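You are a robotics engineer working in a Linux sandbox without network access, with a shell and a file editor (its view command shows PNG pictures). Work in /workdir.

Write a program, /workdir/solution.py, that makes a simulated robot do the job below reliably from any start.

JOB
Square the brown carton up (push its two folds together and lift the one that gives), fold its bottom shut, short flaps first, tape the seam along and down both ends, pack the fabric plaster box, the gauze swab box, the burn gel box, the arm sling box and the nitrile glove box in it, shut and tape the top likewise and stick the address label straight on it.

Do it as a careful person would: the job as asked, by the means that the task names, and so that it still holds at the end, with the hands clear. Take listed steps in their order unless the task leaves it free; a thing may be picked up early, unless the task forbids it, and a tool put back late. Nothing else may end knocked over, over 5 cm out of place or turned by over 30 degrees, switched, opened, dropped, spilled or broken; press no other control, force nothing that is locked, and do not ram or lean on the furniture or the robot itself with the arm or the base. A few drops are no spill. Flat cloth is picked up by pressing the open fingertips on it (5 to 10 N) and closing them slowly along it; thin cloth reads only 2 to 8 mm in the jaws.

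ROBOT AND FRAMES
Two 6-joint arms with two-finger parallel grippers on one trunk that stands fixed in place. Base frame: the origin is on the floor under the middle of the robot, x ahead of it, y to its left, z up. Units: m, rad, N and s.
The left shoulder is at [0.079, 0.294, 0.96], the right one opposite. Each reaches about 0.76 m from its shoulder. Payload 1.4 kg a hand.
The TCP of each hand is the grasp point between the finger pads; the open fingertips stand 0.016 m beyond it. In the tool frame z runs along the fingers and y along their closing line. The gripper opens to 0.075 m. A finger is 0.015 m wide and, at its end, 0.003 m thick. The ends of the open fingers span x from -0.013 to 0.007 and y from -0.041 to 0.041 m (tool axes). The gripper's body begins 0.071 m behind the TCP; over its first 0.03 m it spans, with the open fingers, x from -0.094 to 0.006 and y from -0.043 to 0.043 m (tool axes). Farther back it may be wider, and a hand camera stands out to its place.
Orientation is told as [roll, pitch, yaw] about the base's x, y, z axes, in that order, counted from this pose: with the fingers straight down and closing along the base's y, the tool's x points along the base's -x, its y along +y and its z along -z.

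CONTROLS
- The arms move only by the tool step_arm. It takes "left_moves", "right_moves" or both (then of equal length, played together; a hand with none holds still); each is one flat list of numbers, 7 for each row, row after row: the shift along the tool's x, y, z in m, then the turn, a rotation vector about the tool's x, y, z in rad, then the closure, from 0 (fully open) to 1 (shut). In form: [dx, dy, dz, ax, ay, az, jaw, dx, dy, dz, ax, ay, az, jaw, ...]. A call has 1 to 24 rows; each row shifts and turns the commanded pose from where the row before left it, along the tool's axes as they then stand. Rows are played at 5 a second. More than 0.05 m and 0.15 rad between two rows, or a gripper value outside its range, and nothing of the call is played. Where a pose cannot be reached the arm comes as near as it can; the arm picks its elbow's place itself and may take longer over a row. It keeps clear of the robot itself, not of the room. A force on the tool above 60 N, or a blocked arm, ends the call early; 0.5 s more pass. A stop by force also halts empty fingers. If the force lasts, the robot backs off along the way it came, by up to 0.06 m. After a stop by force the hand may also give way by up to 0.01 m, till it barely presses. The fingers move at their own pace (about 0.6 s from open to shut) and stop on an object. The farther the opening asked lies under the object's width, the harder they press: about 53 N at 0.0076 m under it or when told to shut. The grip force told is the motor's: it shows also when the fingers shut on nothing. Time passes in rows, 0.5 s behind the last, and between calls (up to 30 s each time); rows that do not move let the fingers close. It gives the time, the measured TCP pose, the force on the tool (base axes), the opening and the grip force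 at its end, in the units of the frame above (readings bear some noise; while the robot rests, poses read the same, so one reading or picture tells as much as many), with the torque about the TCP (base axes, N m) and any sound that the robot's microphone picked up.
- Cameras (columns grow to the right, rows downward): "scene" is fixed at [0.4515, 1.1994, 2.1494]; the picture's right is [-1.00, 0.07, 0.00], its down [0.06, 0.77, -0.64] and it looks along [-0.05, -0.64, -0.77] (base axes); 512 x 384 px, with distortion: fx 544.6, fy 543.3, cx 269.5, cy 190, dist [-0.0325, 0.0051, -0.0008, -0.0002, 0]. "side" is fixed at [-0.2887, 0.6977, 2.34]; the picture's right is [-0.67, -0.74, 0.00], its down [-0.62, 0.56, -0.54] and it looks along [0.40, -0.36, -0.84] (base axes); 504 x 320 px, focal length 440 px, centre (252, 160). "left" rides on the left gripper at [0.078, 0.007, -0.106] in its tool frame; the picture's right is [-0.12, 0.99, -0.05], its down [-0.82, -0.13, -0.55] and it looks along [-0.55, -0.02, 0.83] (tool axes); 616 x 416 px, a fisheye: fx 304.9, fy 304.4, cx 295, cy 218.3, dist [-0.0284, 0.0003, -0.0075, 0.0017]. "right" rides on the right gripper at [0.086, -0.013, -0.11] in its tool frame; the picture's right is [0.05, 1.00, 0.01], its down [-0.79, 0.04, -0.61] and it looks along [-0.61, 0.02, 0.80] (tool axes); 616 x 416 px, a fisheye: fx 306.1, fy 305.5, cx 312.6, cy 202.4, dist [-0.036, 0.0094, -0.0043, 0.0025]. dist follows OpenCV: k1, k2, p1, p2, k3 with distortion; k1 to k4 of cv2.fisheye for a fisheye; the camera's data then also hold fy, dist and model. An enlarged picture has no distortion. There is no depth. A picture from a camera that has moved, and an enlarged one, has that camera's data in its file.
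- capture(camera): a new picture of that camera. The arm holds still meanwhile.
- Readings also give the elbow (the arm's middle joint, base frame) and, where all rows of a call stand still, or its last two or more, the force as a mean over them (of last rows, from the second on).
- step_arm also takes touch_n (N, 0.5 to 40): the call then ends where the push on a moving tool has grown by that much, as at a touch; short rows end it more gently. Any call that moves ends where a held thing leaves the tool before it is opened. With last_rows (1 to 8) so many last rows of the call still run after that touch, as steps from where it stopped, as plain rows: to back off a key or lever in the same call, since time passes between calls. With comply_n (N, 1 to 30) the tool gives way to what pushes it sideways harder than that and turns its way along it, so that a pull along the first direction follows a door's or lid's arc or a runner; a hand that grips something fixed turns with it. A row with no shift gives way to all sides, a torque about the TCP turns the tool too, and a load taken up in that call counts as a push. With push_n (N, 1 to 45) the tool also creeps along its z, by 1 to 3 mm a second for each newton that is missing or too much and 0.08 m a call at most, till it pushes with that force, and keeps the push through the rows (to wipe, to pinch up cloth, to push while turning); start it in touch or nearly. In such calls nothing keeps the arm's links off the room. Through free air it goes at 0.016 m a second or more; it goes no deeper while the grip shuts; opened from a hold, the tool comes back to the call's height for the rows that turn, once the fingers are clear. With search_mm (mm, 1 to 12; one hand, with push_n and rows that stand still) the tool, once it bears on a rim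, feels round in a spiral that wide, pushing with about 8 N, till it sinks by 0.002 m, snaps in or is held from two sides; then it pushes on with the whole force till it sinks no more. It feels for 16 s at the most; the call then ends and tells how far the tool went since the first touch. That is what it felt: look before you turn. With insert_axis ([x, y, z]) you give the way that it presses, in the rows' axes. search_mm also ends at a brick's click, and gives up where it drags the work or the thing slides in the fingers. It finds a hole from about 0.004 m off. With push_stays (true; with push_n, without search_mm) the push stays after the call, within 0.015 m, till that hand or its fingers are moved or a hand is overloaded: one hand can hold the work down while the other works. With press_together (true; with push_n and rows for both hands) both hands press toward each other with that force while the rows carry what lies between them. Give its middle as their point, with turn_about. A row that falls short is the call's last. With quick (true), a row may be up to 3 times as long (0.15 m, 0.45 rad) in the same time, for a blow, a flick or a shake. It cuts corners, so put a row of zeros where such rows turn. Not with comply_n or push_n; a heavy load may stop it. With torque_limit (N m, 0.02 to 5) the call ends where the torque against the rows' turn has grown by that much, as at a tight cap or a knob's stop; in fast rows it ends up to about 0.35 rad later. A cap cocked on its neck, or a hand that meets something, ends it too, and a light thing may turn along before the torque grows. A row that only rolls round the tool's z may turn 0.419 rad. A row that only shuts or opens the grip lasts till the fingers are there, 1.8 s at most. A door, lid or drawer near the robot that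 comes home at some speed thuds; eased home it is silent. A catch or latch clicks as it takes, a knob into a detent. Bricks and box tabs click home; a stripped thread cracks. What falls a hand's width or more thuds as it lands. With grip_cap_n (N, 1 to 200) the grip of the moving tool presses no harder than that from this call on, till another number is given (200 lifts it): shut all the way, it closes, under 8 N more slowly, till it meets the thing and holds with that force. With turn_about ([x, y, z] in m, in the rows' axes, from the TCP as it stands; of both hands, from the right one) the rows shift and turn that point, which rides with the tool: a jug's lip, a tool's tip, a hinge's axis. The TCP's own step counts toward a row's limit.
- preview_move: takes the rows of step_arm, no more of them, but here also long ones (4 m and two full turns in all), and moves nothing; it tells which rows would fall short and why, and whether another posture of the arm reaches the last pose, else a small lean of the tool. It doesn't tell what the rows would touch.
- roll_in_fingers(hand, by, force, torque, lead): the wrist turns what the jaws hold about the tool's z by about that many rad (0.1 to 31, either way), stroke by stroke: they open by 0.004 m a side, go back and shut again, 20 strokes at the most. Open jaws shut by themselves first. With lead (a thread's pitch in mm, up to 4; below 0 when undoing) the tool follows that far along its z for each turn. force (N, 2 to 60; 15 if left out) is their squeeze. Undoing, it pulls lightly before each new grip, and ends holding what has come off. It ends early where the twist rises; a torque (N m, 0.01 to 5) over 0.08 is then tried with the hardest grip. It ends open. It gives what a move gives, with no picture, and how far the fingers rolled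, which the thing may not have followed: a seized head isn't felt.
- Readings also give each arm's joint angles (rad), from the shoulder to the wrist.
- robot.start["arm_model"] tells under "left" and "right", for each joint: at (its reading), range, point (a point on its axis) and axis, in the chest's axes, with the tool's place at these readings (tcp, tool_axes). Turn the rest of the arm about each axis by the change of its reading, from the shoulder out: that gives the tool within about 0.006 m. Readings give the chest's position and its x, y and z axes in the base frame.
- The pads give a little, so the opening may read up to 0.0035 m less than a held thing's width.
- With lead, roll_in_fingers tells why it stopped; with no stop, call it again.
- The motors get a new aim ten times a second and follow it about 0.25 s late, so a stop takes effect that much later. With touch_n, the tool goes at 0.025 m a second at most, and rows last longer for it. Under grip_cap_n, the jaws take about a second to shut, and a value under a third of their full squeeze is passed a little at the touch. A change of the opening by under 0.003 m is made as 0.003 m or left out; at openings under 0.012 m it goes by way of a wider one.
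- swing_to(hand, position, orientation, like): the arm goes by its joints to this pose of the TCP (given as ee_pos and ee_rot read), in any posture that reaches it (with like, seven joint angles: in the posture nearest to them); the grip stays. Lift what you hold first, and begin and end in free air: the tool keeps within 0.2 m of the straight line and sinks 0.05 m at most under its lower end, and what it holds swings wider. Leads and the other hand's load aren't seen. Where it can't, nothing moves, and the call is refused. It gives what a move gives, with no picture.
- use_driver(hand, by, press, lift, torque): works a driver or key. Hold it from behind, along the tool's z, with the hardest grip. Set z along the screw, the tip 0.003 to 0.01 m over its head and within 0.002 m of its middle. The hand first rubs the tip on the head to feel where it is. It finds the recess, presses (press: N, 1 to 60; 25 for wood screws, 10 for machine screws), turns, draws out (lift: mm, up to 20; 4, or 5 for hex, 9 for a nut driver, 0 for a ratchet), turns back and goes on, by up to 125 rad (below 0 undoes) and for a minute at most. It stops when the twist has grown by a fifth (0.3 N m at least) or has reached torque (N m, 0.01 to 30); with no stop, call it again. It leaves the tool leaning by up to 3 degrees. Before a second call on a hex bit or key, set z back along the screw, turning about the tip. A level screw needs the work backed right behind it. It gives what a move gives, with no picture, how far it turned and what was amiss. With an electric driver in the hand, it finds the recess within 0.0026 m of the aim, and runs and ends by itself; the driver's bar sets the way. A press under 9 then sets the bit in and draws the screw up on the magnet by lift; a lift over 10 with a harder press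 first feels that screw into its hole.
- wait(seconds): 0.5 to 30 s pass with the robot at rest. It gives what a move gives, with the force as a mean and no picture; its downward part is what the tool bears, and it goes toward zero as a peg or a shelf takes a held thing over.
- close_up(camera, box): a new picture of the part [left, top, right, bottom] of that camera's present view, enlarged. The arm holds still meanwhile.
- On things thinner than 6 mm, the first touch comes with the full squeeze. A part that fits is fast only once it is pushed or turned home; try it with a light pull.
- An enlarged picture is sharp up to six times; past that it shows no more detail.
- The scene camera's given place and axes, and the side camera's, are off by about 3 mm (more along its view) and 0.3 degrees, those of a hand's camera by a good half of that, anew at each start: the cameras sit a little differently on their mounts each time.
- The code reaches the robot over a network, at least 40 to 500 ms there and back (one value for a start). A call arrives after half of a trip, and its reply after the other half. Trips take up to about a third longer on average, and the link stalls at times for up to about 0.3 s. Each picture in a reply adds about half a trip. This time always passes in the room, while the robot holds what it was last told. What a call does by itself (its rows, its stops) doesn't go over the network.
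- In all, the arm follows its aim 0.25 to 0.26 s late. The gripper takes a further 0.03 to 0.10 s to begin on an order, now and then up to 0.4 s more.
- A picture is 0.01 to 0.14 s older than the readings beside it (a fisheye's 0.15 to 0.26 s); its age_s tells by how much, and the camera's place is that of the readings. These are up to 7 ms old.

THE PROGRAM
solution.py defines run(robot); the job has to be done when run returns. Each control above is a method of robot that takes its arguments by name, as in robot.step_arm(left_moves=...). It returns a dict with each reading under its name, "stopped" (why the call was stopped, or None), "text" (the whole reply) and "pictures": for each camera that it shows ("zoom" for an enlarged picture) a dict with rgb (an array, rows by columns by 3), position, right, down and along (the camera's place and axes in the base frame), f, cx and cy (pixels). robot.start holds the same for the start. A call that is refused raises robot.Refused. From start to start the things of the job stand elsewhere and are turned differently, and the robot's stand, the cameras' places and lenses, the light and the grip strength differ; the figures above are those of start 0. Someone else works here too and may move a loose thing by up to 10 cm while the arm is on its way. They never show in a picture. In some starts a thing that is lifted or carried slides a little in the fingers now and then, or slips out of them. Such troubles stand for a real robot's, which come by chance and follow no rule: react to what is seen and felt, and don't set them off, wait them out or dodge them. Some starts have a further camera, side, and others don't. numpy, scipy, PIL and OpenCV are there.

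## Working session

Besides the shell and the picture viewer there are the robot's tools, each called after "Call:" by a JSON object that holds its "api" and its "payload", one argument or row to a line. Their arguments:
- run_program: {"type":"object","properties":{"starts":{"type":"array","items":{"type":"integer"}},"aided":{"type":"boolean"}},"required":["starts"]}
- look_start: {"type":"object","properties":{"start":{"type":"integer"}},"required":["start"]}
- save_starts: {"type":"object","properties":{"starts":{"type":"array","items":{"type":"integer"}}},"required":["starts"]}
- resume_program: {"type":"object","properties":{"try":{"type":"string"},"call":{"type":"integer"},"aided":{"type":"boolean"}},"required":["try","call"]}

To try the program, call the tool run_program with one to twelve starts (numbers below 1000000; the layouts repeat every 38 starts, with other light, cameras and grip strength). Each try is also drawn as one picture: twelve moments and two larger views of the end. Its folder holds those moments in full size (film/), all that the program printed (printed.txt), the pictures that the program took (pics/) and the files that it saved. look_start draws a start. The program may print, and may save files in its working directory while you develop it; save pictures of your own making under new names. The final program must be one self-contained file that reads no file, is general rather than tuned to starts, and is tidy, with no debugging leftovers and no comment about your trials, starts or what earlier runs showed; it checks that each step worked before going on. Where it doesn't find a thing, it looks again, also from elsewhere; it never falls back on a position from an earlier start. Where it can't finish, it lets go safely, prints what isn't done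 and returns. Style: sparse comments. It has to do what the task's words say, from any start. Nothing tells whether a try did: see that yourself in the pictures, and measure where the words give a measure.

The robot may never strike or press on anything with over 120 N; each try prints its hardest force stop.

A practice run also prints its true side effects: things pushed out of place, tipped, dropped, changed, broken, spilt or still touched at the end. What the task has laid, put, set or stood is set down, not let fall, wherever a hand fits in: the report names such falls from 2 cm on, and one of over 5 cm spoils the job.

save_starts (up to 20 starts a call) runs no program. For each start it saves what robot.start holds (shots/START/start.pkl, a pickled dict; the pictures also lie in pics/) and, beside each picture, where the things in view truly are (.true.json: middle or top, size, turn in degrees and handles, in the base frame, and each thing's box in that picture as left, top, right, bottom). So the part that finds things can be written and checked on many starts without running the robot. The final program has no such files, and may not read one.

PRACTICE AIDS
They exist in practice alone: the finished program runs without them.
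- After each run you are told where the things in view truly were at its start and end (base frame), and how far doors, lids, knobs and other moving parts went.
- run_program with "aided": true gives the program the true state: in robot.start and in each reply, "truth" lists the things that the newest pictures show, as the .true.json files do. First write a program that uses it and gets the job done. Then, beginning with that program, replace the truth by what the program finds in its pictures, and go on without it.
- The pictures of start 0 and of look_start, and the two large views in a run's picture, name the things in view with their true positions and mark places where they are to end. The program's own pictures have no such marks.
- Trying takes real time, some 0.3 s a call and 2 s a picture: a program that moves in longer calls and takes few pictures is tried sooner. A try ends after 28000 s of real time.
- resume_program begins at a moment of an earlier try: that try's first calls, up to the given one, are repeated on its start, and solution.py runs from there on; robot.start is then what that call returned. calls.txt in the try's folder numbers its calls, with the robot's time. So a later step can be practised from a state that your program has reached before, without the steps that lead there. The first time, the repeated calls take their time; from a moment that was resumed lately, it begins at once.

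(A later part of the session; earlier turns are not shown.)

Call:
{"api": "resume_program", "payload": {
  "try": "012_start8",
  "call": 72,
  "aided": true
}}

```text
start 8: the program ran to its end; ended at 106 s after 9 calls; force stops 0; side effects: none; picture: runs/013_start8/film.png
truly, at the start (base frame, m): brown carton middle [0.467, 0.027, 0.748], turned -87.0 degrees; fabric plaster box middle [0.605, -0.509, 0.759], turned 144.0 degrees; brown carton inside top [0.423, 0.025, 0.825], turned -87.0 degrees; gauze swab box middle [0.694, -0.484, 0.765], turned -92.0 degrees; burn gel box middle [0.388, 0.255, 0.761], turned 44.0 degrees; arm sling box middle [0.472, 0.371, 0.761], turned 14.0 degrees; nitrile glove box middle [0.511, 0.288, 0.762], turned -165.0 degrees; address label middle [0.616, 0.325, 0.822], turned -79.0 degrees; brown carton right bottom flap middle [0.391, -0.162, 0.751], turned to -0.0 degrees (shut 90.0, open 0.0); brown carton back bottom flap middle [0.385, -0.127, 0.758], turned to 0.0 degrees (shut 90.0, open 0.0); red tape gun middle [0.604, -0.306, 0.776], turned 36.0 degrees; brown carton back wall middle [0.474, -0.123, 0.758], turned to 178.0 degrees (shut 90.0, open 0.0)
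truly, at the end (base frame, m): brown carton middle [0.459, -0.001, 0.748], turned -77.0 degrees; fabric plaster box middle [0.605, -0.509, 0.759], turned 144.0 degrees; brown carton inside top [0.416, -0.01, 0.825], turned -77.0 degrees; gauze swab box middle [0.694, -0.484, 0.765], turned -92.0 degrees; burn gel box middle [0.388, 0.255, 0.761], turned 44.0 degrees; arm sling box middle [0.472, 0.371, 0.761], turned 14.0 degrees; nitrile glove box middle [0.511, 0.288, 0.762], turned -165.0 degrees; address label middle [0.616, 0.325, 0.822], turned -79.0 degrees; brown carton front bottom flap middle [0.372, -0.02, 0.749], turned to 0.7 degrees (shut 90.0, open 0.0); brown carton left bottom flap middle [0.369, 0.015, 0.755], turned to -0.3 degrees (shut 90.0, open 0.0); brown carton left wall middle [0.451, 0.034, 0.755], turned to 2.0 degrees (shut 90.0, open 0.0); brown carton back bottom flap middle [0.405, -0.166, 0.758], turned to -0.0 degrees (shut 90.0, open 0.0); brown carton back wall middle [0.492, -0.147, 0.758], turned to 178.0 degrees (shut 90.0, open 0.0); brown carton front top flap middle [0.546, 0.019, 0.748], turned to -0.0 degrees (shut 90.0, open 0.0); brown carton left top flap middle [0.534, 0.052, 0.755], turned to 0.0 degrees (shut 90.0, open 0.0); brown carton back top flap middle [0.579, -0.127, 0.758], turned to 0.0 degrees (shut 90.0, open 0.0)
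truly, parts that move: brown carton right bottom flap turns from 90 (shut) to 0 (open) degrees: -0 at the start, -0 to -0 on the way, -0 at the end; brown carton back bottom flap turns from 90 (shut) to 0 (open) degrees: 0 at the start, 0 to 0 on the way, -0 at the end; brown carton back wall turns from 90 (shut) to 0 (open) degrees: 178 at the start, 178 to 178 on the way, 178 at the end; brown carton left wall turns from 90 (shut) to 0 (open) degrees: 2 at the start, 2 to 2 on the way, 2 at the end; brown carton left top flap turns from 90 (shut) to 0 (open) degrees: 0 at the start, 0 to 0 on the way, 0 at the end; brown carton left bottom flap turns from 90 (shut) to 0 (open) degrees: 0 at the start, -0.3 to 0 on the way, -0.3 at the end; brown carton back top flap turns from 90 (shut) to 0 (open) degrees: 0 at the start, 0 to 0 on the way, 0 at the end; brown carton front top flap turns from 90 (shut) to 0 (open) degrees: 0 at the start, 0 to 0 on the way, -0 at the end
10 2.0 L [-4.1 -0.9 -0. ] [-0.5 10.9  0.6] R [ 3.3 -4.  -0.4] [  0.9 -10.6  -1.8] [0.423, 0.026, 0.825]
15 2.0 L [-7.1 -0.4 -0.7] [-0.5 16.3  0.2] R [ 4.3 -3.7 -0.3] [  1.4 -15.8  -2.5] [0.423, 0.026, 0.825]
20 2.0 L [-10.2  -0.5  -1.7] [-0.6 21.8 -0.3] R [ 5.4 -3.6 -0.4] [  2.  -20.9  -3.1] [0.423, 0.026, 0.825]
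25 2.0 L [-13.4  -0.2  -2.5] [-0.5 27.3 -1.1] R [ 6.4 -3.7 -0.2] [  2.7 -26.1  -4. ] [0.423, 0.026, 0.825]
  stopped 77 stopped in row 4 (right hand): the arm was blocked (hand on something outside); the commanded pose is now the measured one
30 2.0 L [-1.  -7.4 -1.1] [0. 0. 0.] R [-1.5 -4.  -0.1] [0. 0. 0.] [0.422, 0.029, 0.825]
  stopped 78 stopped in row 19 (right hand): the arm was blocked (hand on something outside); the commanded pose is now the measured one
35 2.0 L [ 3.  -4.5 -1.2] [0. 0. 0.] R [ 0.7 12.6  9.4] [0. 0. 0.] [0.429, 0.024, 0.825]
40 2.0 L [197.8 -72.3 139.2] [2.9 4.5 8.5] R [-215.5  -64.6   92.2] [ 1.  -3.4  6.3] [0.416, -0.01, 0.825]
```

```bash
cd /workdir && ls -la . src dev runs && cat solution.py
```

```text
.:
total 44
drwxr-xr-x  9 agent agent 4096 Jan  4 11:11 .
drwxr-xr-x 22 root  root  4096 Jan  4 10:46 ..
drwxr-xr-x  3 agent agent 4096 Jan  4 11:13 dev
drwxr-xr-x  2 agent agent 4096 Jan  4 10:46 pics
drwxr-xr-x 15 agent agent 4096 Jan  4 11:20 runs
drwxr-xr-x 40 agent agent 4096 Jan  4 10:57 shots
-rw-r--r--  1 agent agent  874 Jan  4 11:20 solution.py
drwxr-xr-x  2 agent agent 4096 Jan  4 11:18 src
drwxr-xr-x  3 agent agent 4096 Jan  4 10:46 start0
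drwxr-xr-x  2 agent agent 4096 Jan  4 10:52 view

dev:
total 52
drwxr-xr-x 3 agent agent 4096 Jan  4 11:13 .
drwxr-xr-x 9 agent agent 4096 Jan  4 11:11 ..
drwxr-xr-x 2 agent agent 4096 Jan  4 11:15 __pycache__
-rw-r--r-- 1 agent agent 1718 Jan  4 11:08 an.py
-rw-r--r-- 1 agent agent 2047 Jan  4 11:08 an2.py
-rw-r--r-- 1 agent agent 5002 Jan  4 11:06 ba.py
-rw-r--r-- 1 agent agent 2721 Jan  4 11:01 kin.py
-rw-r--r-- 1 agent agent 2803 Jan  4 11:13 lib.py
-rw-r--r-- 1 agent agent 3708 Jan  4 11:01 mot.py
-rw-r--r-- 1 agent agent 1204 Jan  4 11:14 t_cal.py
-rw-r--r-- 1 agent agent  957 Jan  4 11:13 t_cal2.py
-rw-r--r-- 1 agent agent  794 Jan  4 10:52 up.py

runs:
total 60
drwxr-xr-x 15 agent agent 4096 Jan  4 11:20 .
drwxr-xr-x  9 agent agent 4096 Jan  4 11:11 ..
drwxr-xr-x  4 agent agent 4096 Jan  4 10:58 003_start3
drwxr-xr-x  4 agent agent 4096 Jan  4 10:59 004_start3
drwxr-xr-x  4 agent agent 4096 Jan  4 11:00 005_start4
drwxr-xr-x  4 agent agent 4096 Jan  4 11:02 006_start6
drwxr-xr-x  4 agent agent 4096 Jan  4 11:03 007_start6
drwxr-xr-x  4 agent agent 4096 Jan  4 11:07 008_start1
drwxr-xr-x  4 agent agent 4096 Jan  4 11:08 008_start3
drwxr-xr-x  4 agent agent 4096 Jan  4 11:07 008_start6
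drwxr-xr-x  4 agent agent 4096 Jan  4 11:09 009_start6
drwxr-xr-x  4 agent agent 4096 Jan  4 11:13 010_start8
drwxr-xr-x  4 agent agent 4096 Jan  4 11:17 011_start8
drwxr-xr-x  4 agent agent 4096 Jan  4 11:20 012_start8
drwxr-xr-x  4 agent agent 4096 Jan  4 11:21 013_start8

src:
total 40
drwxr-xr-x 2 agent agent 4096 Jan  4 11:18 .
drwxr-xr-x 9 agent agent 4096 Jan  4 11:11 ..
-rw-r--r-- 1 agent agent 7791 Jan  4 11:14 00_base.py
-rw-r--r-- 1 agent agent 9064 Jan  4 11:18 20_rig.py
-rw-r--r-- 1 agent agent 9167 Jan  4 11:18 30_calib.py
import sys; sys.path.insert(0,'/workdir/dev')
from lib import *
def run(robot):
    b=rig=load(robot,'012','a'); np.set_printoptions(precision=1)
    c=b.T['brown carton']; L,R=rig.hands
    y=np.radians(c['yaw']); u=A([np.cos(y),np.sin(y),0]); v=np.cross(Z,u); zt=c['foot_top_z'][0]
    C=A(c['centre']); C[2]=zt
    f1=C-0.11*u-0.0*v; hinge=C+0.11*u; f2=C+0.26*u-0.0*v
    RL=aim(-Z*np.cos(0.3)+u*np.sin(0.3)+0.4*v,-v); RR=aim(-Z+0.4*v-0.1*u,-v)
    tip=lambda p,R,F=np.zeros(3):Aim(pose(p,R)@pose(-TIP),0,F)
    def pr(t): print(t,b.T['left wall']['now'],'L',(at(L.T,TIP)-f1)@A([u,v,Z]).T*1000,L.felt(),'R',(at(R.T,TIP)-f2)@A([u,v,Z]).T*1000,R.felt(),b.T['inside']['top'])
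    for F in(10,15,20,25,30,35,40):
        b.move({L:[tip(f1+0.000*Z,RL,F*u-1*Z)],R:[tip(f2+0.002*Z,RR,-F*u)]},speed=0.03); pr(F)
        if b.T['left wall']['now']>4: break
    b.snap(hinge,0.25)
```

```bash
cd /workdir && cat src/00_base.py src/20_rig.py
```

```text
"""Erect a carton, tape its bottom, pack five boxes, tape its top and label it."""
from dataclasses import dataclass, field, replace
from itertools import product

import cv2
import numpy as np
from scipy import sparse
from scipy.ndimage import map_coordinates
from scipy.optimize import least_squares
from scipy.sparse.csgraph import connected_components
from scipy.spatial.transform import Rotation

X, Y, Z = np.eye(3)
DOWN = np.diag([-1.0, 1.0, -1.0])
rad = np.radians


class Failed(Exception):
    """A step could not be done."""


# ---------------------------------------------------------------- geometry

def vec(*values):
    return np.array(values, float)


def norm(v):
    return np.linalg.norm(v, axis=-1)


def unit(v):
    return np.asarray(v, float) / np.maximum(norm(v), 1e-12)[..., None]


def wrap(angle, period=2 * np.pi):
    return (angle + period / 2) % period - period / 2


def skew(v):
    return np.cross(np.eye(3), np.asarray(v, float)[..., None, :])


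def turn(axis, angle):
    k = skew(axis)
    angle = np.asarray(angle, float)[..., None, None]
    return np.eye(3) + np.sin(angle) * k + (1 - np.cos(angle)) * (k @ k)


def exp(rotvec):
    return Rotation.from_rotvec(rotvec).as_matrix()


def log(matrix):
    return Rotation.from_matrix(matrix).as_rotvec()


def aim(z, x):
    """Axes with the given z, and x as near the given one as can be."""
    z = unit(z)
    x = unit(x - z * np.dot(x, z))
    return np.column_stack([x, np.cross(z, x), z])


def pose(position=(0, 0, 0), axes=np.eye(3)):
    position, axes = np.asarray(position, float), np.asarray(axes)
    T = np.zeros(np.broadcast_shapes(position.shape[:-1], axes.shape[:-2]) + (4, 4))
    T[..., :3, :3], T[..., :3, 3], T[..., 3, 3] = axes, position, 1
    return T


def inv(T):
    return np.linalg.inv(T)


def at(T, points):
    return np.asarray(points, float) @ T[:3, :3].T + T[:3, 3]


def shifted(T, by):
    return pose(by) @ T


def turned(T, point, axis, angle):
    return pose(point, turn(axis, angle)) @ pose(-point) @ T


def yaw_of(v):
    return np.arctan2(v[1], v[0])


def apart(A, B):
    return norm(B[:3, 3] - A[:3, 3]), norm(log(A[:3, :3].T @ B[:3, :3]))


def between(A, B, share):
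    share = np.asarray(share, float)[..., None]
    return pose(A[:3, 3] + share * (B[:3, 3] - A[:3, 3]), A[:3, :3] @ exp(share * log(A[:3, :3].T @ B[:3, :3])))


# ---------------------------------------------------------------- cameras

class View:
    """A picture with its lens and its camera's pose."""

    def __init__(self, name, data):
        self.name, self.rgb = name, np.asarray(data["rgb"], np.uint8)
        self.f = vec(data["f"], data.get("fy", data["f"]))
        self.c = vec(data["cx"], data["cy"])
        self.model, self.dist = data.get("model"), data.get("dist")
        self.size = vec(*self.rgb.shape[1::-1])
        u, _, v = np.linalg.svd(np.column_stack([data["right"], data["down"], data["along"]]))
        self.told = self.T = pose(data["position"], u @ v)

    def _stretch(self, angle):
        return np.polyval(np.r_[self.dist[3::-1], 1], angle * angle)

    def pixels(self, points):
        v = (np.asarray(points, float) - self.T[:3, 3]) @ self.T[:3, :3]
        if self.model == "fisheye":
            angle = np.minimum(np.arctan2(norm(v[..., :2]), v[..., 2]), 1.5)
            xy = unit(v[..., :2]) * (angle * self._stretch(angle))[..., None]
        else:
            xy = v[..., :2] / np.maximum(v[..., 2:], 1e-3)
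            if self.model:
                k1, k2, p1, p2, k3 = self.dist
                r2 = np.minimum(norm(xy) ** 2, 2)[..., None]
                xy = xy * (1 + r2 * (k1 + r2 * (k2 + r2 * k3)) + 2 * xy @ vec(p2, p1)[:, None]) + r2 * vec(p2, p1)
        return xy * self.f + self.c

    def own_rays(self, pixels):
        xy = (np.asarray(pixels, float).reshape(-1, 2) - self.c) / self.f
        if self.model == "fisheye":
            angle = norm(xy)
            for _ in range(8):
                angle = norm(xy) / self._stretch(np.minimum(angle, 1.5))
            return np.column_stack([unit(xy) * np.sin(angle)[:, None], np.cos(angle)])
        if self.model:
            xy = cv2.undistortPoints(xy[:, None], np.eye(3), np.asarray(self.dist, float))[:, 0]
        return unit(np.column_stack([xy, np.ones(len(xy))]))

    def on_plane(self, pixels, point, normal=Z):
        rays = self.own_rays(pixels) @ self.T[:3, :3].T
        return self.T[:3, 3] + rays * ((point - self.T[:3, 3]) @ normal / (rays @ normal))[:, None]

    def shows(self, pixels, border=2):
        inside = np.all((pixels >= border) & (pixels <= self.size - 1 - border), axis=-1)
        if self.model == "fisheye":
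            inside &= norm((pixels - self.c) / self.f) < 0.98
        return inside


# ---------------------------------------------------------------- arm model

UPPER, FORE, FORE_BEND, WRIST = 0.264, 0.25224, 0.24017, 0.074
WRIST_TO_TCP = vec(0.044, 0, 0.1663)
LOW = vec(-2.58, -1.535, 0.035, -1.535, -1.535, -2.059)
HIGH = vec(2.58, 2.059, 3.054, 1.535, 1.535, 2.059)
USUAL = vec(0, 0.2, 1.7, 1.24, 0, 0)
STIFFNESS = vec(80, 80, 80, 10, 10, 10)
STICTION = vec(0.005, 0.016, 0.014, 0.010, 0.0075, 0.009)
FLEX = vec(0.001, 0.001, 0.001, 0.011, 0.015, 0.015)


class Arm:
    """Kinematics of one arm; all methods take stacks of poses or joint angles."""

    def __init__(self, base):
        self.base = base

    def links(self, q):
        """Frames at shoulder, elbow, first and second wrist joint, the roll joint and the TCP."""
        q = np.moveaxis(np.asarray(q, float), -1, 0)
        shoulder = pose(self.base, turn(Z, q[0])) @ pose((0.02, 0, 0), turn(Y, q[1]))
        elbow = shoulder @ pose((0, 0, UPPER), turn(Y, q[2]))
        pitch = elbow @ pose((-0.06, 0, 0.245), turn(Y, q[3]))
        swing = pitch @ pose((0, 0, WRIST), turn(X, q[4]))
        roll = swing @ pose(axes=turn(Z, q[5]))
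        return shoulder, elbow, pitch, swing, roll, roll @ pose(WRIST_TO_TCP)

    def tool(self, q):
        return self.links(q)[-1]

    def joints(self, T):
        """Joint angles for tool poses, and their least distance from a limit."""
        w = T[..., :3, 3] - T[..., :3, :3] @ WRIST_TO_TCP - self.base
        q1 = np.arctan2(w[..., 1], w[..., 0])
        M = turn(Z, -q1) @ T[..., :3, :3]
        pitch = wrap(np.arctan2(M[..., 0, 2], M[..., 2, 2]) - 2.4) + 2.4
        x = norm(w[..., :2]) - 0.02 - WRIST * np.sin(pitch)
        z = w[..., 2] - WRIST * np.cos(pitch)
        reach = np.hypot(x, z)
        bend = np.arccos(np.clip((reach ** 2 - UPPER ** 2 - FORE ** 2) / (2 * UPPER * FORE), -1, 1))
        q2 = np.arctan2(x, z) - np.arctan2(FORE * np.sin(bend), UPPER + FORE * np.cos(bend))
        q3 = bend + FORE_BEND
        q = np.stack([q1, q2, q3, pitch - q2 - q3, np.arcsin(np.clip(-M[..., 1, 2], -1, 1)),
                      np.arctan2(M[..., 1, 0], M[..., 1, 1])], axis=-1)
        return q, np.minimum(np.minimum(q - LOW, HIGH - q).min(axis=-1), (UPPER + FORE - reach) * 10)

    def torques(self, q, point, force):
        """Joint torques of a force at a point given in tool axes."""
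        *frames, tcp = self.links(q)
        axes = [Z] + [F[:3, k] for F, k in zip(frames, (1, 1, 1, 0, 2))]
        places = [self.base] + [F[:3, 3] for F in frames]
        return np.sum(np.cross(at(tcp, point) - places, force) * axes, axis=1)

    def own_weight(self, q):
        """Rough joint torques of the arm's own weight."""
        _, elbow, pitch, _, _, tcp = self.links(q)
        masses = ((1.2, elbow[:3, 3], 2), (1.37, pitch[:3, 3], 3), (0.5, at(pitch, (-0.05, 0, 0.11)), 4),
                  (0.55, at(tcp, (-0.044, 0, -0.09)), 6))
        return sum(self.torques(q, at(inv(tcp), place), -9.81 * mass * Z) * (np.arange(6) < joints)
                   for mass, place, joints in masses)


# ---------------------------------------------------------------- moving

OPEN_WIDTH = 0.075
TIP = vec(0.005, 0, 0.016)


@dataclass
class Aim:
    """A true tool pose, the opening, and the force that a point of the tool is to exert there."""
    T: np.ndarray
    gap: float = None
    push: np.ndarray = field(default_factory=lambda: np.zeros(3))
    point: np.ndarray = field(default_factory=lambda: TIP)


class Hand(Arm):
    """An arm with its calibration, its last order and its last readings."""

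    def __init__(self, name, start):
        model = start["arm_model"][name]
        super().__init__(vec(*model["point"][0][:2], model["point"][1][2]) + start["chest position"])
        self.name, self.side = name, 1 if name == "left" else -1
        self.offset, self.shift, self.flex, self.stiction = np.zeros(6), np.zeros(3), FLEX, STICTION
        self.heading, self.trim = np.zeros(6), np.zeros(6)
        self.load = (0.0, np.zeros(3))
        self.read(start)
        self.order = self.told
        self.goal = Aim(self.T, OPEN_WIDTH)
        self.lens = View(name, start["pictures"][name])
        self.mount = inv(self.told) @ self.lens.told

    def read(self, reply):
        angles = Rotation.from_euler("xyz", reply[self.name + "_ee_rot"])
        self.told = pose(reply[self.name + "_ee_pos"] + self.shift, angles.as_matrix() @ DOWN)
        self.q = self.joints(self.told)[0]
        self.gap = reply[self.name + "_gripper_width"]

    @property
    def strain(self):
        """Joint torques from outside, as the joints' lag behind their order shows them."""
        return (self.q - self.joints(self.order)[0] + self.heading * self.stiction) * STIFFNESS

    @property
    def true_q(self):
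        return self.q + self.offset + self.flex * (self.own_weight(self.q) + self.strain)

    @property
    def T(self):
        return self.tool(self.true_q)

    def weight(self, q):
        return self.torques(q, self.load[1], -9.81 * self.load[0] * Z)

    def felt(self, point=TIP):
        """The force on a point of the tool, without the load's weight."""
        levers = np.column_stack([self.torques(self.q, point, axis) for axis in (X, Y, Z)])
        trust = 1 / (STICTION * STIFFNESS)
        return np.linalg.lstsq(levers * trust[:, None], (self.strain - self.weight(self.q)) * trust, rcond=None)[0]

    def orders(self, aims):
        """Poses to command so that the soft, sticky joints reach the aims."""
        out, last = [], self.joints(self.goal.T)[0]
        for goal in aims:
            q = self.joints(goal.T)[0]
            self.heading = np.clip(self.heading + (q - last) / 0.003, -1, 1)
            outside = self.weight(q) - self.torques(q, goal.point, goal.push)
            motor = q - self.offset - self.flex * (self.own_weight(q) + outside)
            motor += self.heading * self.stiction + self.trim - outside / STIFFNESS
            out.append(self.tool(np.clip(motor, LOW + 0.004, HIGH - 0.004)))
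            last = q
        return out

    def row(self, order, gap):
        step = inv(self.order) @ order
        self.order = order
        return [*step[:3, 3], *log(step[:3, :3]), np.clip(1 - gap / OPEN_WIDTH, 0, 1)]


def rows_of(start, aims, counts):
    """Aims for single rows: so many for each leg of the way."""
    out = []
    for goal, count in zip(aims, counts):
        goal = replace(goal, gap=start.gap if goal.gap is None else goal.gap)
        for share in np.arange(1, count + 1) / count:
            out.append(replace(goal, T=between(start.T, goal.T, share),
                               push=start.push + share * (goal.push - start.push)))
        start = goal
    return out


class Rig:
    """The robot, moved in true coordinates."""

    def __init__(self, robot):
        self.robot = robot
        self.left, self.right = self.hands = [Hand(name, robot.start) for name in ("left", "right")]
        self.fixed = {name: View(name, data) for name, data in robot.start["pictures"].items()
                      if name in ("scene", "side")}

    def other(self, hand):
        return self.right if hand is self.left else self.left

    def call(self, name, **arguments):
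        reply = getattr(self.robot, name)(**arguments)
        for hand in self.hands:
            if hand.name + "_ee_pos" in reply:
                hand.read(reply)
        return reply

    def move(self, ways, speed=0.15, spin=0.55, rest=0):
        """Move hands along their lists of aims, leg by leg together. Returns why it stopped, or None."""
        ways = {hand: [a if isinstance(a, Aim) else Aim(a) for a in way] for hand, way in ways.items()}
        legs = max(map(len, ways.values()))
        counts = np.ones(legs + rest, int)
        for hand, way in ways.items():
            way += way[-1:] * (len(counts) - len(way))
            for k, (a, b) in enumerate(zip([hand.goal] + way, way)):
                far, angle = apart(a.T, b.T)
                counts[k] = max(counts[k], np.ceil(5 * max(far / speed, angle / spin, norm(b.push - a.push) / 8) - 1e-6))
        rows = {hand: rows_of(hand.goal, way, counts) for hand, way in ways.items()}
        orders = {hand: hand.orders(rows[hand]) for hand in ways}
        steps = []
        for k in range(counts.sum()):
            spans = {hand: (orders[hand][k - 1] if k else hand.order, orders[hand][k]) for hand in ways}
            parts = int(max(np.max(vec(*apart(*span)) / (0.049, 0.148)) for span in spans.values())) + 1
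            steps += [{hand: (between(*spans[hand], (i + 1) / parts), rows[hand][k]) for hand in ways}
                      for i in range(parts)]
        for first in range(0, len(steps), 24):
            batch = steps[first:first + 24]
            before = {hand: (hand.order, hand.goal) for hand in ways}
            moves = {hand.name + "_moves": [float(x) for step in batch
                                            for x in hand.row(step[hand][0], step[hand][1].gap)] for hand in ways}
            stopped = self.call("step_arm", **moves)["stopped"]
            for hand in ways:
                hand.goal = batch[-1][hand][1]
            if stopped:
                self._stopped_in([before] + batch)
                return stopped
        return None

    def _stopped_in(self, steps):
        step = min(steps, key=lambda s: sum(np.dot(apart(hand.told, s[hand][0]), (1, 0.1)) for hand in s))
        for hand in step:
            hand.order, hand.heading = hand.told, np.zeros(6)
            hand.goal = Aim(hand.T, step[hand][1].gap)

    def go(self, hand, *aims, **how):
        return self.move({hand: aims}, **how)

    def grip(self, hand, gap):
        self.go(hand, replace(hand.goal, gap=gap), rest=3)
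        return hand.gap

    def settle(self, hand, within=0.0015, point=TIP):
        """Take out what is left of the error, in free air."""
        for _ in range(3):
            if norm(at(hand.T, point) - at(hand.goal.T, point)) < within:
                break
            miss = hand.joints(hand.goal.T)[0] - hand.true_q
            short = miss * hand.heading > 0
            hand.trim += np.clip(miss, -0.05, 0.05) * (short | (np.abs(miss) > hand.stiction))
            hand.heading = np.where(~short & (np.abs(miss) > 0.003), 0.6 * np.sign(miss), hand.heading)
            self.go(hand, hand.goal, rest=1)

    def swing(self, hand, T):
        """Go by the joints; this also makes the commanded pose known again."""
        hand.trim = np.zeros(6)
        goal = Aim(T, hand.goal.gap)
        order = hand.orders([goal])[0]
        angles = Rotation.from_matrix(order[:3, :3] @ DOWN).as_euler("xyz")
        try:
            reply = self.call("swing_to", hand=hand.name, position=(order[:3, 3] - hand.shift).tolist(),
                              orientation=angles.tolist())
        except self.robot.Refused:
            return False
        if reply["stopped"]:
            self._stopped_in([{hand: (order, goal)}])
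            return False
        hand.order, hand.goal = order, goal
        return True

    def camera(self, name):
        """The named camera's lens at its present, true pose."""
        if name in self.fixed:
            return self.fixed[name]
        hand = getattr(self, name)
        hand.lens.T = hand.T @ hand.mount
        return hand.lens

    def look(self, name, points=None):
        """A whole picture, or an enlarged one of the part that holds the points (None if out of view)."""
        camera = self.camera(name)
        if points is None:
            view = View(name, self.call("capture", camera=name)["pictures"][name])
        else:
            pixels = camera.pixels(points)
            low, high = np.maximum(pixels.min(axis=0) - 3, 0), np.minimum(pixels.max(axis=0) + 3, camera.size)
            if np.any(high - low < 12):
                return None
            try:
                reply = self.call("close_up", camera=name, box=[int(x) for x in (*low, *high)])
            except self.robot.Refused:
                return None
            view = View(name, reply["pictures"]["zoom"])
        view.T = camera.T
        return view
```

```bash
cd /workdir && cat src/30_calib.py dev/lib.py dev/up.py
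```

```text
# ---------------------------------------------------------------- calibration

def features(view):
    sift = cv2.SIFT_create(1500, contrastThreshold=0.02, enable_precise_upscale=True)
    keys, looks = sift.detectAndCompute(cv2.cvtColor(view.rgb, cv2.COLOR_RGB2GRAY), None)
    if len(keys) < 2:
        return np.tile(Z, (2, 1)), np.zeros((2, 128), np.float32)
    return view.own_rays([key.pt for key in keys]), np.sqrt(looks / looks.sum(axis=1, keepdims=True))


def matches(one, two, A, B):
    """Indices of the features that two pictures share, taken from poses A and B."""
    likeness = one[1] @ two[1].T
    a, b = np.arange(len(likeness)), likeness.argmax(axis=1)
    best, mutual = likeness[a, b], likeness.argmax(axis=0)[b] == a
    likeness[a, b] = 0
    good = mutual & (1 - best < 0.6 * (1 - likeness.max(axis=1)))
    ra, rb = one[0][a], two[0][b]
    baseline = B[:3, 3] - A[:3, 3]
    if norm(baseline) < 1e-4:
        good &= norm(ra - rb) < 0.002
        return a[good], b[good]
    good &= np.abs(np.cross(ra @ A[:3, :3].T, rb @ B[:3, :3].T) @ unit(baseline)) < 0.2
    good &= (ra[:, 2] > 0.3) & (rb[:, 2] > 0.3) & (norm(ra - rb) > 0.01)
    a, b, ra, rb = a[good], b[good], ra[good], rb[good]
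    if len(a) >= 12:
        _, fits = cv2.findEssentialMat(ra[:, :2] / ra[:, 2:], rb[:, :2] / rb[:, 2:], np.eye(3), cv2.RANSAC, 0.99, 0.003)
        if fits is not None and fits.sum() >= 10:
            return a[fits.ravel() > 0], b[fits.ravel() > 0]
    return a[:0], b[:0]


def tracks(views):
    """Sightings of points seen thrice or more: the view's number, the point's number and the ray."""
    found = [features(view) for view in views]
    first = np.cumsum([0] + [len(rays) for rays, _ in found])
    links = np.hstack([np.array(matches(found[i], found[j], views[i].T, views[j].T)) + first[[i, j], None]
                       for i in range(len(views)) for j in range(i)])
    graph = sparse.coo_matrix((np.ones(links.shape[1]), links), (first[-1],) * 2)
    label = connected_components(graph, directed=False)[1]
    keep = np.bincount(label)[label] >= 3
    if keep.sum() < 200:
        raise Failed("the cameras show too little to calibrate the arms")
    seen_in = np.repeat(np.arange(len(views)), np.diff(first))
    return seen_in[keep], np.unique(label[keep], return_inverse=True)[1], np.vstack([f[0] for f in found])[keep]


def summed(index, values, shape):
    total = np.zeros(shape + values.shape[1:])
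    np.add.at(total, index, values)
    return total


def adjust(views, poses_of, spread):
    """Bundle adjustment of the parameters behind the views' poses. Returns them and the well seen points."""
    view, point, rays = tracks(views)
    focal = vec(*[v.f[0] for v in views])[view]
    x, N, K, eye = np.zeros(len(spread)), point.max() + 1, len(views), np.eye(3)
    T = poses_of(x)[view]
    d = np.einsum("nij,nj->ni", T[:, :3, :3], rays)
    across = eye - d[:, :, None] * d[:, None]
    P = np.linalg.solve(summed(point, across + 1e-3 * eye, (N,)),
                        summed(point, across @ T[:, :3, 3:] + 1e-3 * (T[:, :3, 3:] + 0.4 * d[..., None]), (N,)))[..., 0]
    for step in range(24):
        T = poses_of(x)
        moved = (poses_of(x + 1e-6 * np.eye(len(x))) - T) / 1e-6
        turns = (moved[..., :3, :3] @ T[:, :3, :3].mT)[..., [2, 0, 1], [1, 2, 0]]
        D = np.concatenate([moved[..., :3, 3], turns], axis=2).reshape(len(x), -1).T
        d = np.einsum("nij,nj->ni", T[view, :3, :3], rays)
        far, v = norm(P[point] - T[view, :3, 3]), unit(P[point] - T[view, :3, 3])
        miss = (v - d) * focal[:, None]
        scale = max(0.7, 20 * 0.75 ** step)
        w = ((far > 0.08) / (scale ** 2 + norm(miss) ** 2))[:, None, None]
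        by_point = (eye - v[:, :, None] * v[:, None]) * (focal / far)[:, None, None]
        by_view = np.concatenate([-by_point, skew(v) * focal[:, None, None]], axis=2)
        V = inv(summed(point, w * by_point @ by_point, (N,)) + 10 * eye)
        W = summed((point, view), w * by_view.mT @ by_point, (N, K)).reshape(N, K * 6, 3)
        U = sparse.block_diag(list(summed(view, w * by_view.mT @ by_view, (K,)))).toarray()
        point_slope = summed(point, w * by_point @ miss[..., None], (N,))
        slope = summed(view, w * by_view.mT @ miss[..., None], (K,)).ravel() - (W @ V @ point_slope).sum(axis=0)[:, 0]
        curve = U - np.tensordot(W @ V, W, ([0, 2], [0, 2]))
        dx = -np.linalg.solve(D.T @ curve @ D + np.diag(spread ** -2), D.T @ slope + x / spread ** 2)
        x += dx
        P -= (V @ (point_slope + W.mT @ (D @ dx)[:, None]))[..., 0]
    return x, P[np.bincount(point, norm(miss) < 1.2) >= 4]


def calibrate(rig, views):
    """Find the arms' offsets and flex and the cameras' true places from pictures of the room."""
    fixed = list(rig.fixed)
    per_hand = np.r_[0.015, 0.015, 0.015, 0.06, 0.06, 0.06, FLEX * 0.6, [0.002] * 3, [0.003] * 3, [0.005] * 6]
    per_view = vec(0.001, 0.001, 0.001, 0.002, 0.003, 0.004)
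    spread = np.r_[per_hand, per_hand, np.tile([0.004] * 3 + [0.005] * 3, len(fixed)), np.tile(per_view, len(views))]
    on_hand = [[k for k, view in enumerate(views) if view.name == hand.name] for hand in rig.hands]
    angles = [np.array([views[k].q for k in own]) for own in on_hand]
    weights = [np.array([hand.own_weight(q) for q in own]) for hand, own in zip(rig.hands, angles)]

    def nudged(T, by):
        return T @ pose(by[..., :3], turn(unit(by[..., 3:]), norm(by[..., 3:])))

    def base_shift(hand, offset, flex, error):
        # the readings are nearly right at the fingertips of an arm in its usual posture
        truly = USUAL + offset + (FLEX + flex) * hand.own_weight(USUAL)
        return error[..., :3] + (hand.tool(USUAL) - hand.tool(truly))[..., :3, 3]

    def poses_of(x):
        T = np.zeros(x.shape[:-1] + (len(views), 4, 4))
        x = x.reshape(x.shape[:-1] + (-1, 6))
        for k, name in enumerate(fixed):
            T[..., [view.name == name for view in views], :, :] = nudged(rig.fixed[name].told, x[..., [8 + k], :])
        for k, hand in enumerate(rig.hands):
            offset, flex, mount, error = (x[..., [4 * k + i], :] for i in range(4))
            q = angles[k] + offset + (FLEX + flex) * weights[k] + x[..., 8 + len(fixed):, :][..., on_hand[k], :]
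            tools = shifted(hand.tool(q), base_shift(hand, offset, flex, error))
            T[..., on_hand[k], :, :] = tools @ nudged(hand.mount, mount)
        return T

    best, points = adjust(views, poses_of, spread)
    for view, T in zip(views, poses_of(best)):
        view.T = T
    best = best.reshape(-1, 6)
    for k, name in enumerate(fixed):
        rig.fixed[name].T = nudged(rig.fixed[name].told, best[8 + k])
    for k, hand in enumerate(rig.hands):
        hand.offset, flex, mount, error = best[4 * k:4 * k + 4]
        hand.flex, hand.mount = FLEX + flex, nudged(hand.mount, mount)
        hand.shift = base_shift(hand, hand.offset, flex, error)
        hand.base = hand.base + hand.shift
        hand.told, hand.order = shifted(hand.told, hand.shift), shifted(hand.order, hand.shift)
        hand.goal = Aim(hand.T, hand.goal.gap)
    return points


# x, y (towards the hand's own side), z, roll, pitch, yaw of the left hand; the right one mirrors them
OUTLOOKS = ((0.36, 0.45, 0.96, 0.0, 0.05, 0.1), (0.38, 0.36, 0.93, -0.15, -0.1, -1.3),
            (0.30, 0.22, 0.99, -0.5, -0.1, 0.2), (0.44, 0.22, 0.98, 0.3, -0.5, -0.7),
            (0.42, 0.10, 0.93, -0.4, -0.1, 0.8), (0.38, 0.02, 0.98, -0.2, -0.2, -0.1),
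            (0.36, -0.12, 0.95, -0.6, -0.3, 0.2), (0.33, 0.05, 0.92, 0.4, -0.2, -1.5),
            (0.28, 0.15, 0.93, 0.1, 0.1, -0.3))


def parked(hand):
    return pose((0.20, 0.52 * hand.side, 1.0), turn(Z, 0.9 * hand.side) @ turn(Y, -0.25) @ DOWN)


def survey(rig):
    """Look at the bench from many sides and calibrate. Returns the views and the points found in them."""
    for hand in rig.hands:
        rig.swing(hand, parked(hand))
    views = []
    for name in rig.fixed:
        views.append(rig.look(name))
        for y in (-0.3, 0, 0.3):
            views.append(rig.look(name, vec(0.52, y, 0.8) + np.array(list(product((-0.25, 0.25), (-0.2, 0.2), (0,))))))
    for hand in rig.hands:
        lags = []
        for x, y, z, roll, pitch, yaw in OUTLOOKS:
            axes = Rotation.from_euler("xyz", (roll * hand.side, pitch, yaw * hand.side)).as_matrix() @ DOWN
            T = pose((x, y * hand.side, z), axes)
            if rig.swing(hand, hand.tool(hand.joints(T)[0] + 0.03 * vec(1, 1, -1, 1, 1, 1) * (-1) ** len(lags))):
                rig.go(hand, T, speed=0.03, rest=2)
                views.append(rig.look(hand.name))
                views[-1].q = hand.q
                lags.append((hand.joints(hand.order)[0] - hand.q) * hand.heading)
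        if len(lags) < 4:
            raise Failed("the %s arm cannot look around" % hand.name)
        hand.stiction = np.clip(np.mean(lags, axis=0), 0.4 * STICTION, 2 * STICTION)
        print(hand.name, len(lags), np.mean(lags, axis=0) * 1000, np.std(lags, axis=0) * 1000)
        rig.swing(hand, parked(hand))
    views = [view for view in views if view]
    return views, calibrate(rig, views)
import glob, os, pickle, time, sys, json
for _f in sorted(glob.glob('/workdir/src/[0-9]*.py')): exec(compile(open(_f).read(),_f,'exec'))
np.set_printoptions(precision=3,suppress=True,linewidth=200)
A=np.array
_Rig=Rig
class Rig(_Rig):
    def __init__(s,robot):
        s.n=0; s.T={}; s.fresh=[]; s.t=0; s.take(robot.start); super().__init__(robot)
    def take(s,r):
        s.t=r.get('t',s.t)
        if r.get('truth'):
            s.fresh=[t['name'] for t in r['truth']]
            s.T.update({t['name'].replace('brown carton ',''):t for t in r['truth']})
        for k in r:
            if 'sound' in k or 'heard' in k: print('  SOUND',s.n,k,r[k])
    def call(s,name,**k):
        try: r=super().call(name,**k)
        except s.robot.Refused as e: print('  refused',name,e); raise
        s.n+=1; s.take(r)
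        if 't' in r: s.last={a:b for a,b in r.items() if a not in('pictures','truth')}
        if r['stopped']: print('  stopped',s.n,r['stopped'])
        return r
    def move(s,ways,**k):
        for h,w in ways.items():
            q,m=h.joints(A([a.T if isinstance(a,Aim) else a for a in w]))
            if m.min()<0: print('  ! limit',h.name,m.argmin(),len(m),q[m.argmin()].round(2),m.min().round(2))
        return super().move(ways,**k)
    def snap(s,p,r=0.2,cam='scene',tag=None):
        c=s.camera(cam); v=s.look(cam,A(p)+r*A([[1,.7,0],[-1,-.7,0],[1,-.7,0],[-1,.7,0]])@c.T[:3,:3].T)
        if v: cv2.imwrite(f's_{s.n:03d}_{tag or cam}.png',v.rgb[...,::-1])
        return v
    def ang(s):
        return ' '.join(''.join(w[0] for w in n.split()[:2])+'=%d'%t['now'] for n,t in sorted(s.T.items()) if 'now' in t and t['name'] in s.fresh)
    def save(s,tag,*more):
        rb=s.robot; s.robot=None; pickle.dump((s,*more),open(f'ck_{tag}.pkl','wb')); s.robot=rb; print('CK',tag,os.path.basename(os.getcwd()),'call',s.n)
def load(robot,run,tag):
    o=pickle.load(open(glob.glob(f'/workdir/runs/{run}*/ck_{tag}.pkl')[0],'rb')); o[0].robot=robot
    if robot: o[0].take(robot.start)
    return o if len(o)>1 else o[0]
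def tpose(t): return pose(t['centre'],turn(Z,rad(t['yaw'])))
def wire(im,v,T,size,col=(0,255,255),sc=1):
    c=A(list(product((-.5,.5),repeat=3)))
    for i in range(8):
        for j in range(i):
            if np.abs(c[i]-c[j]).sum()==1:
                uv=v.pixels(at(T,np.linspace(c[i],c[j],6)*size)); cv2.polylines(im,[(((uv+.5)*sc-.5)*8).astype(np.int32)],False,col,1,cv2.LINE_AA,3)
def grid(ims,cols,out='/workdir/view/a.png',sc=1):
    h=max(i.shape[0] for i in ims); w=max(i.shape[1] for i in ims); M=np.zeros((-(-len(ims)//cols)*h,cols*w,3),np.uint8)
    for k,i in enumerate(ims): M[(k//cols)*h:(k//cols)*h+i.shape[0],(k%cols)*w:(k%cols)*w+i.shape[1]]=i
    cv2.imwrite(out,M if sc==1 else cv2.resize(M,None,fx=sc,fy=sc,interpolation=cv2.INTER_AREA))
import sys, cv2, numpy as np
# up.py out scale cols file[:l,t,r,b] ...
out=sys.argv[1]; sc=float(sys.argv[2]); cols=int(sys.argv[3])
ims=[]
for a in sys.argv[4:]:
    if ':' in a:
        f,b=a.split(':'); l,t,r,bb=map(int,b.split(',')); im=cv2.imread(f)[t:bb,l:r]
    else: f=a; im=cv2.imread(a)
    im=cv2.resize(im,None,fx=sc,fy=sc,interpolation=cv2.INTER_CUBIC if sc>=1 else cv2.INTER_AREA)
    lab=f.split('/'); lab=(lab[-3] if len(lab)>2 else '')+'/'+lab[-1][:-4]
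    cv2.putText(im,lab,(3,12),0,0.4,(0,255,255),1)
    ims.append(im)
h=max(i.shape[0] for i in ims); w=max(i.shape[1] for i in ims)
rows=(len(ims)+cols-1)//cols
M=np.zeros((rows*h,cols*w,3),np.uint8)
for k,i in enumerate(ims):
    M[(k//cols)*h:(k//cols)*h+i.shape[0],(k%cols)*w:(k%cols)*w+i.shape[1]]=i
cv2.imwrite(out,M)
```

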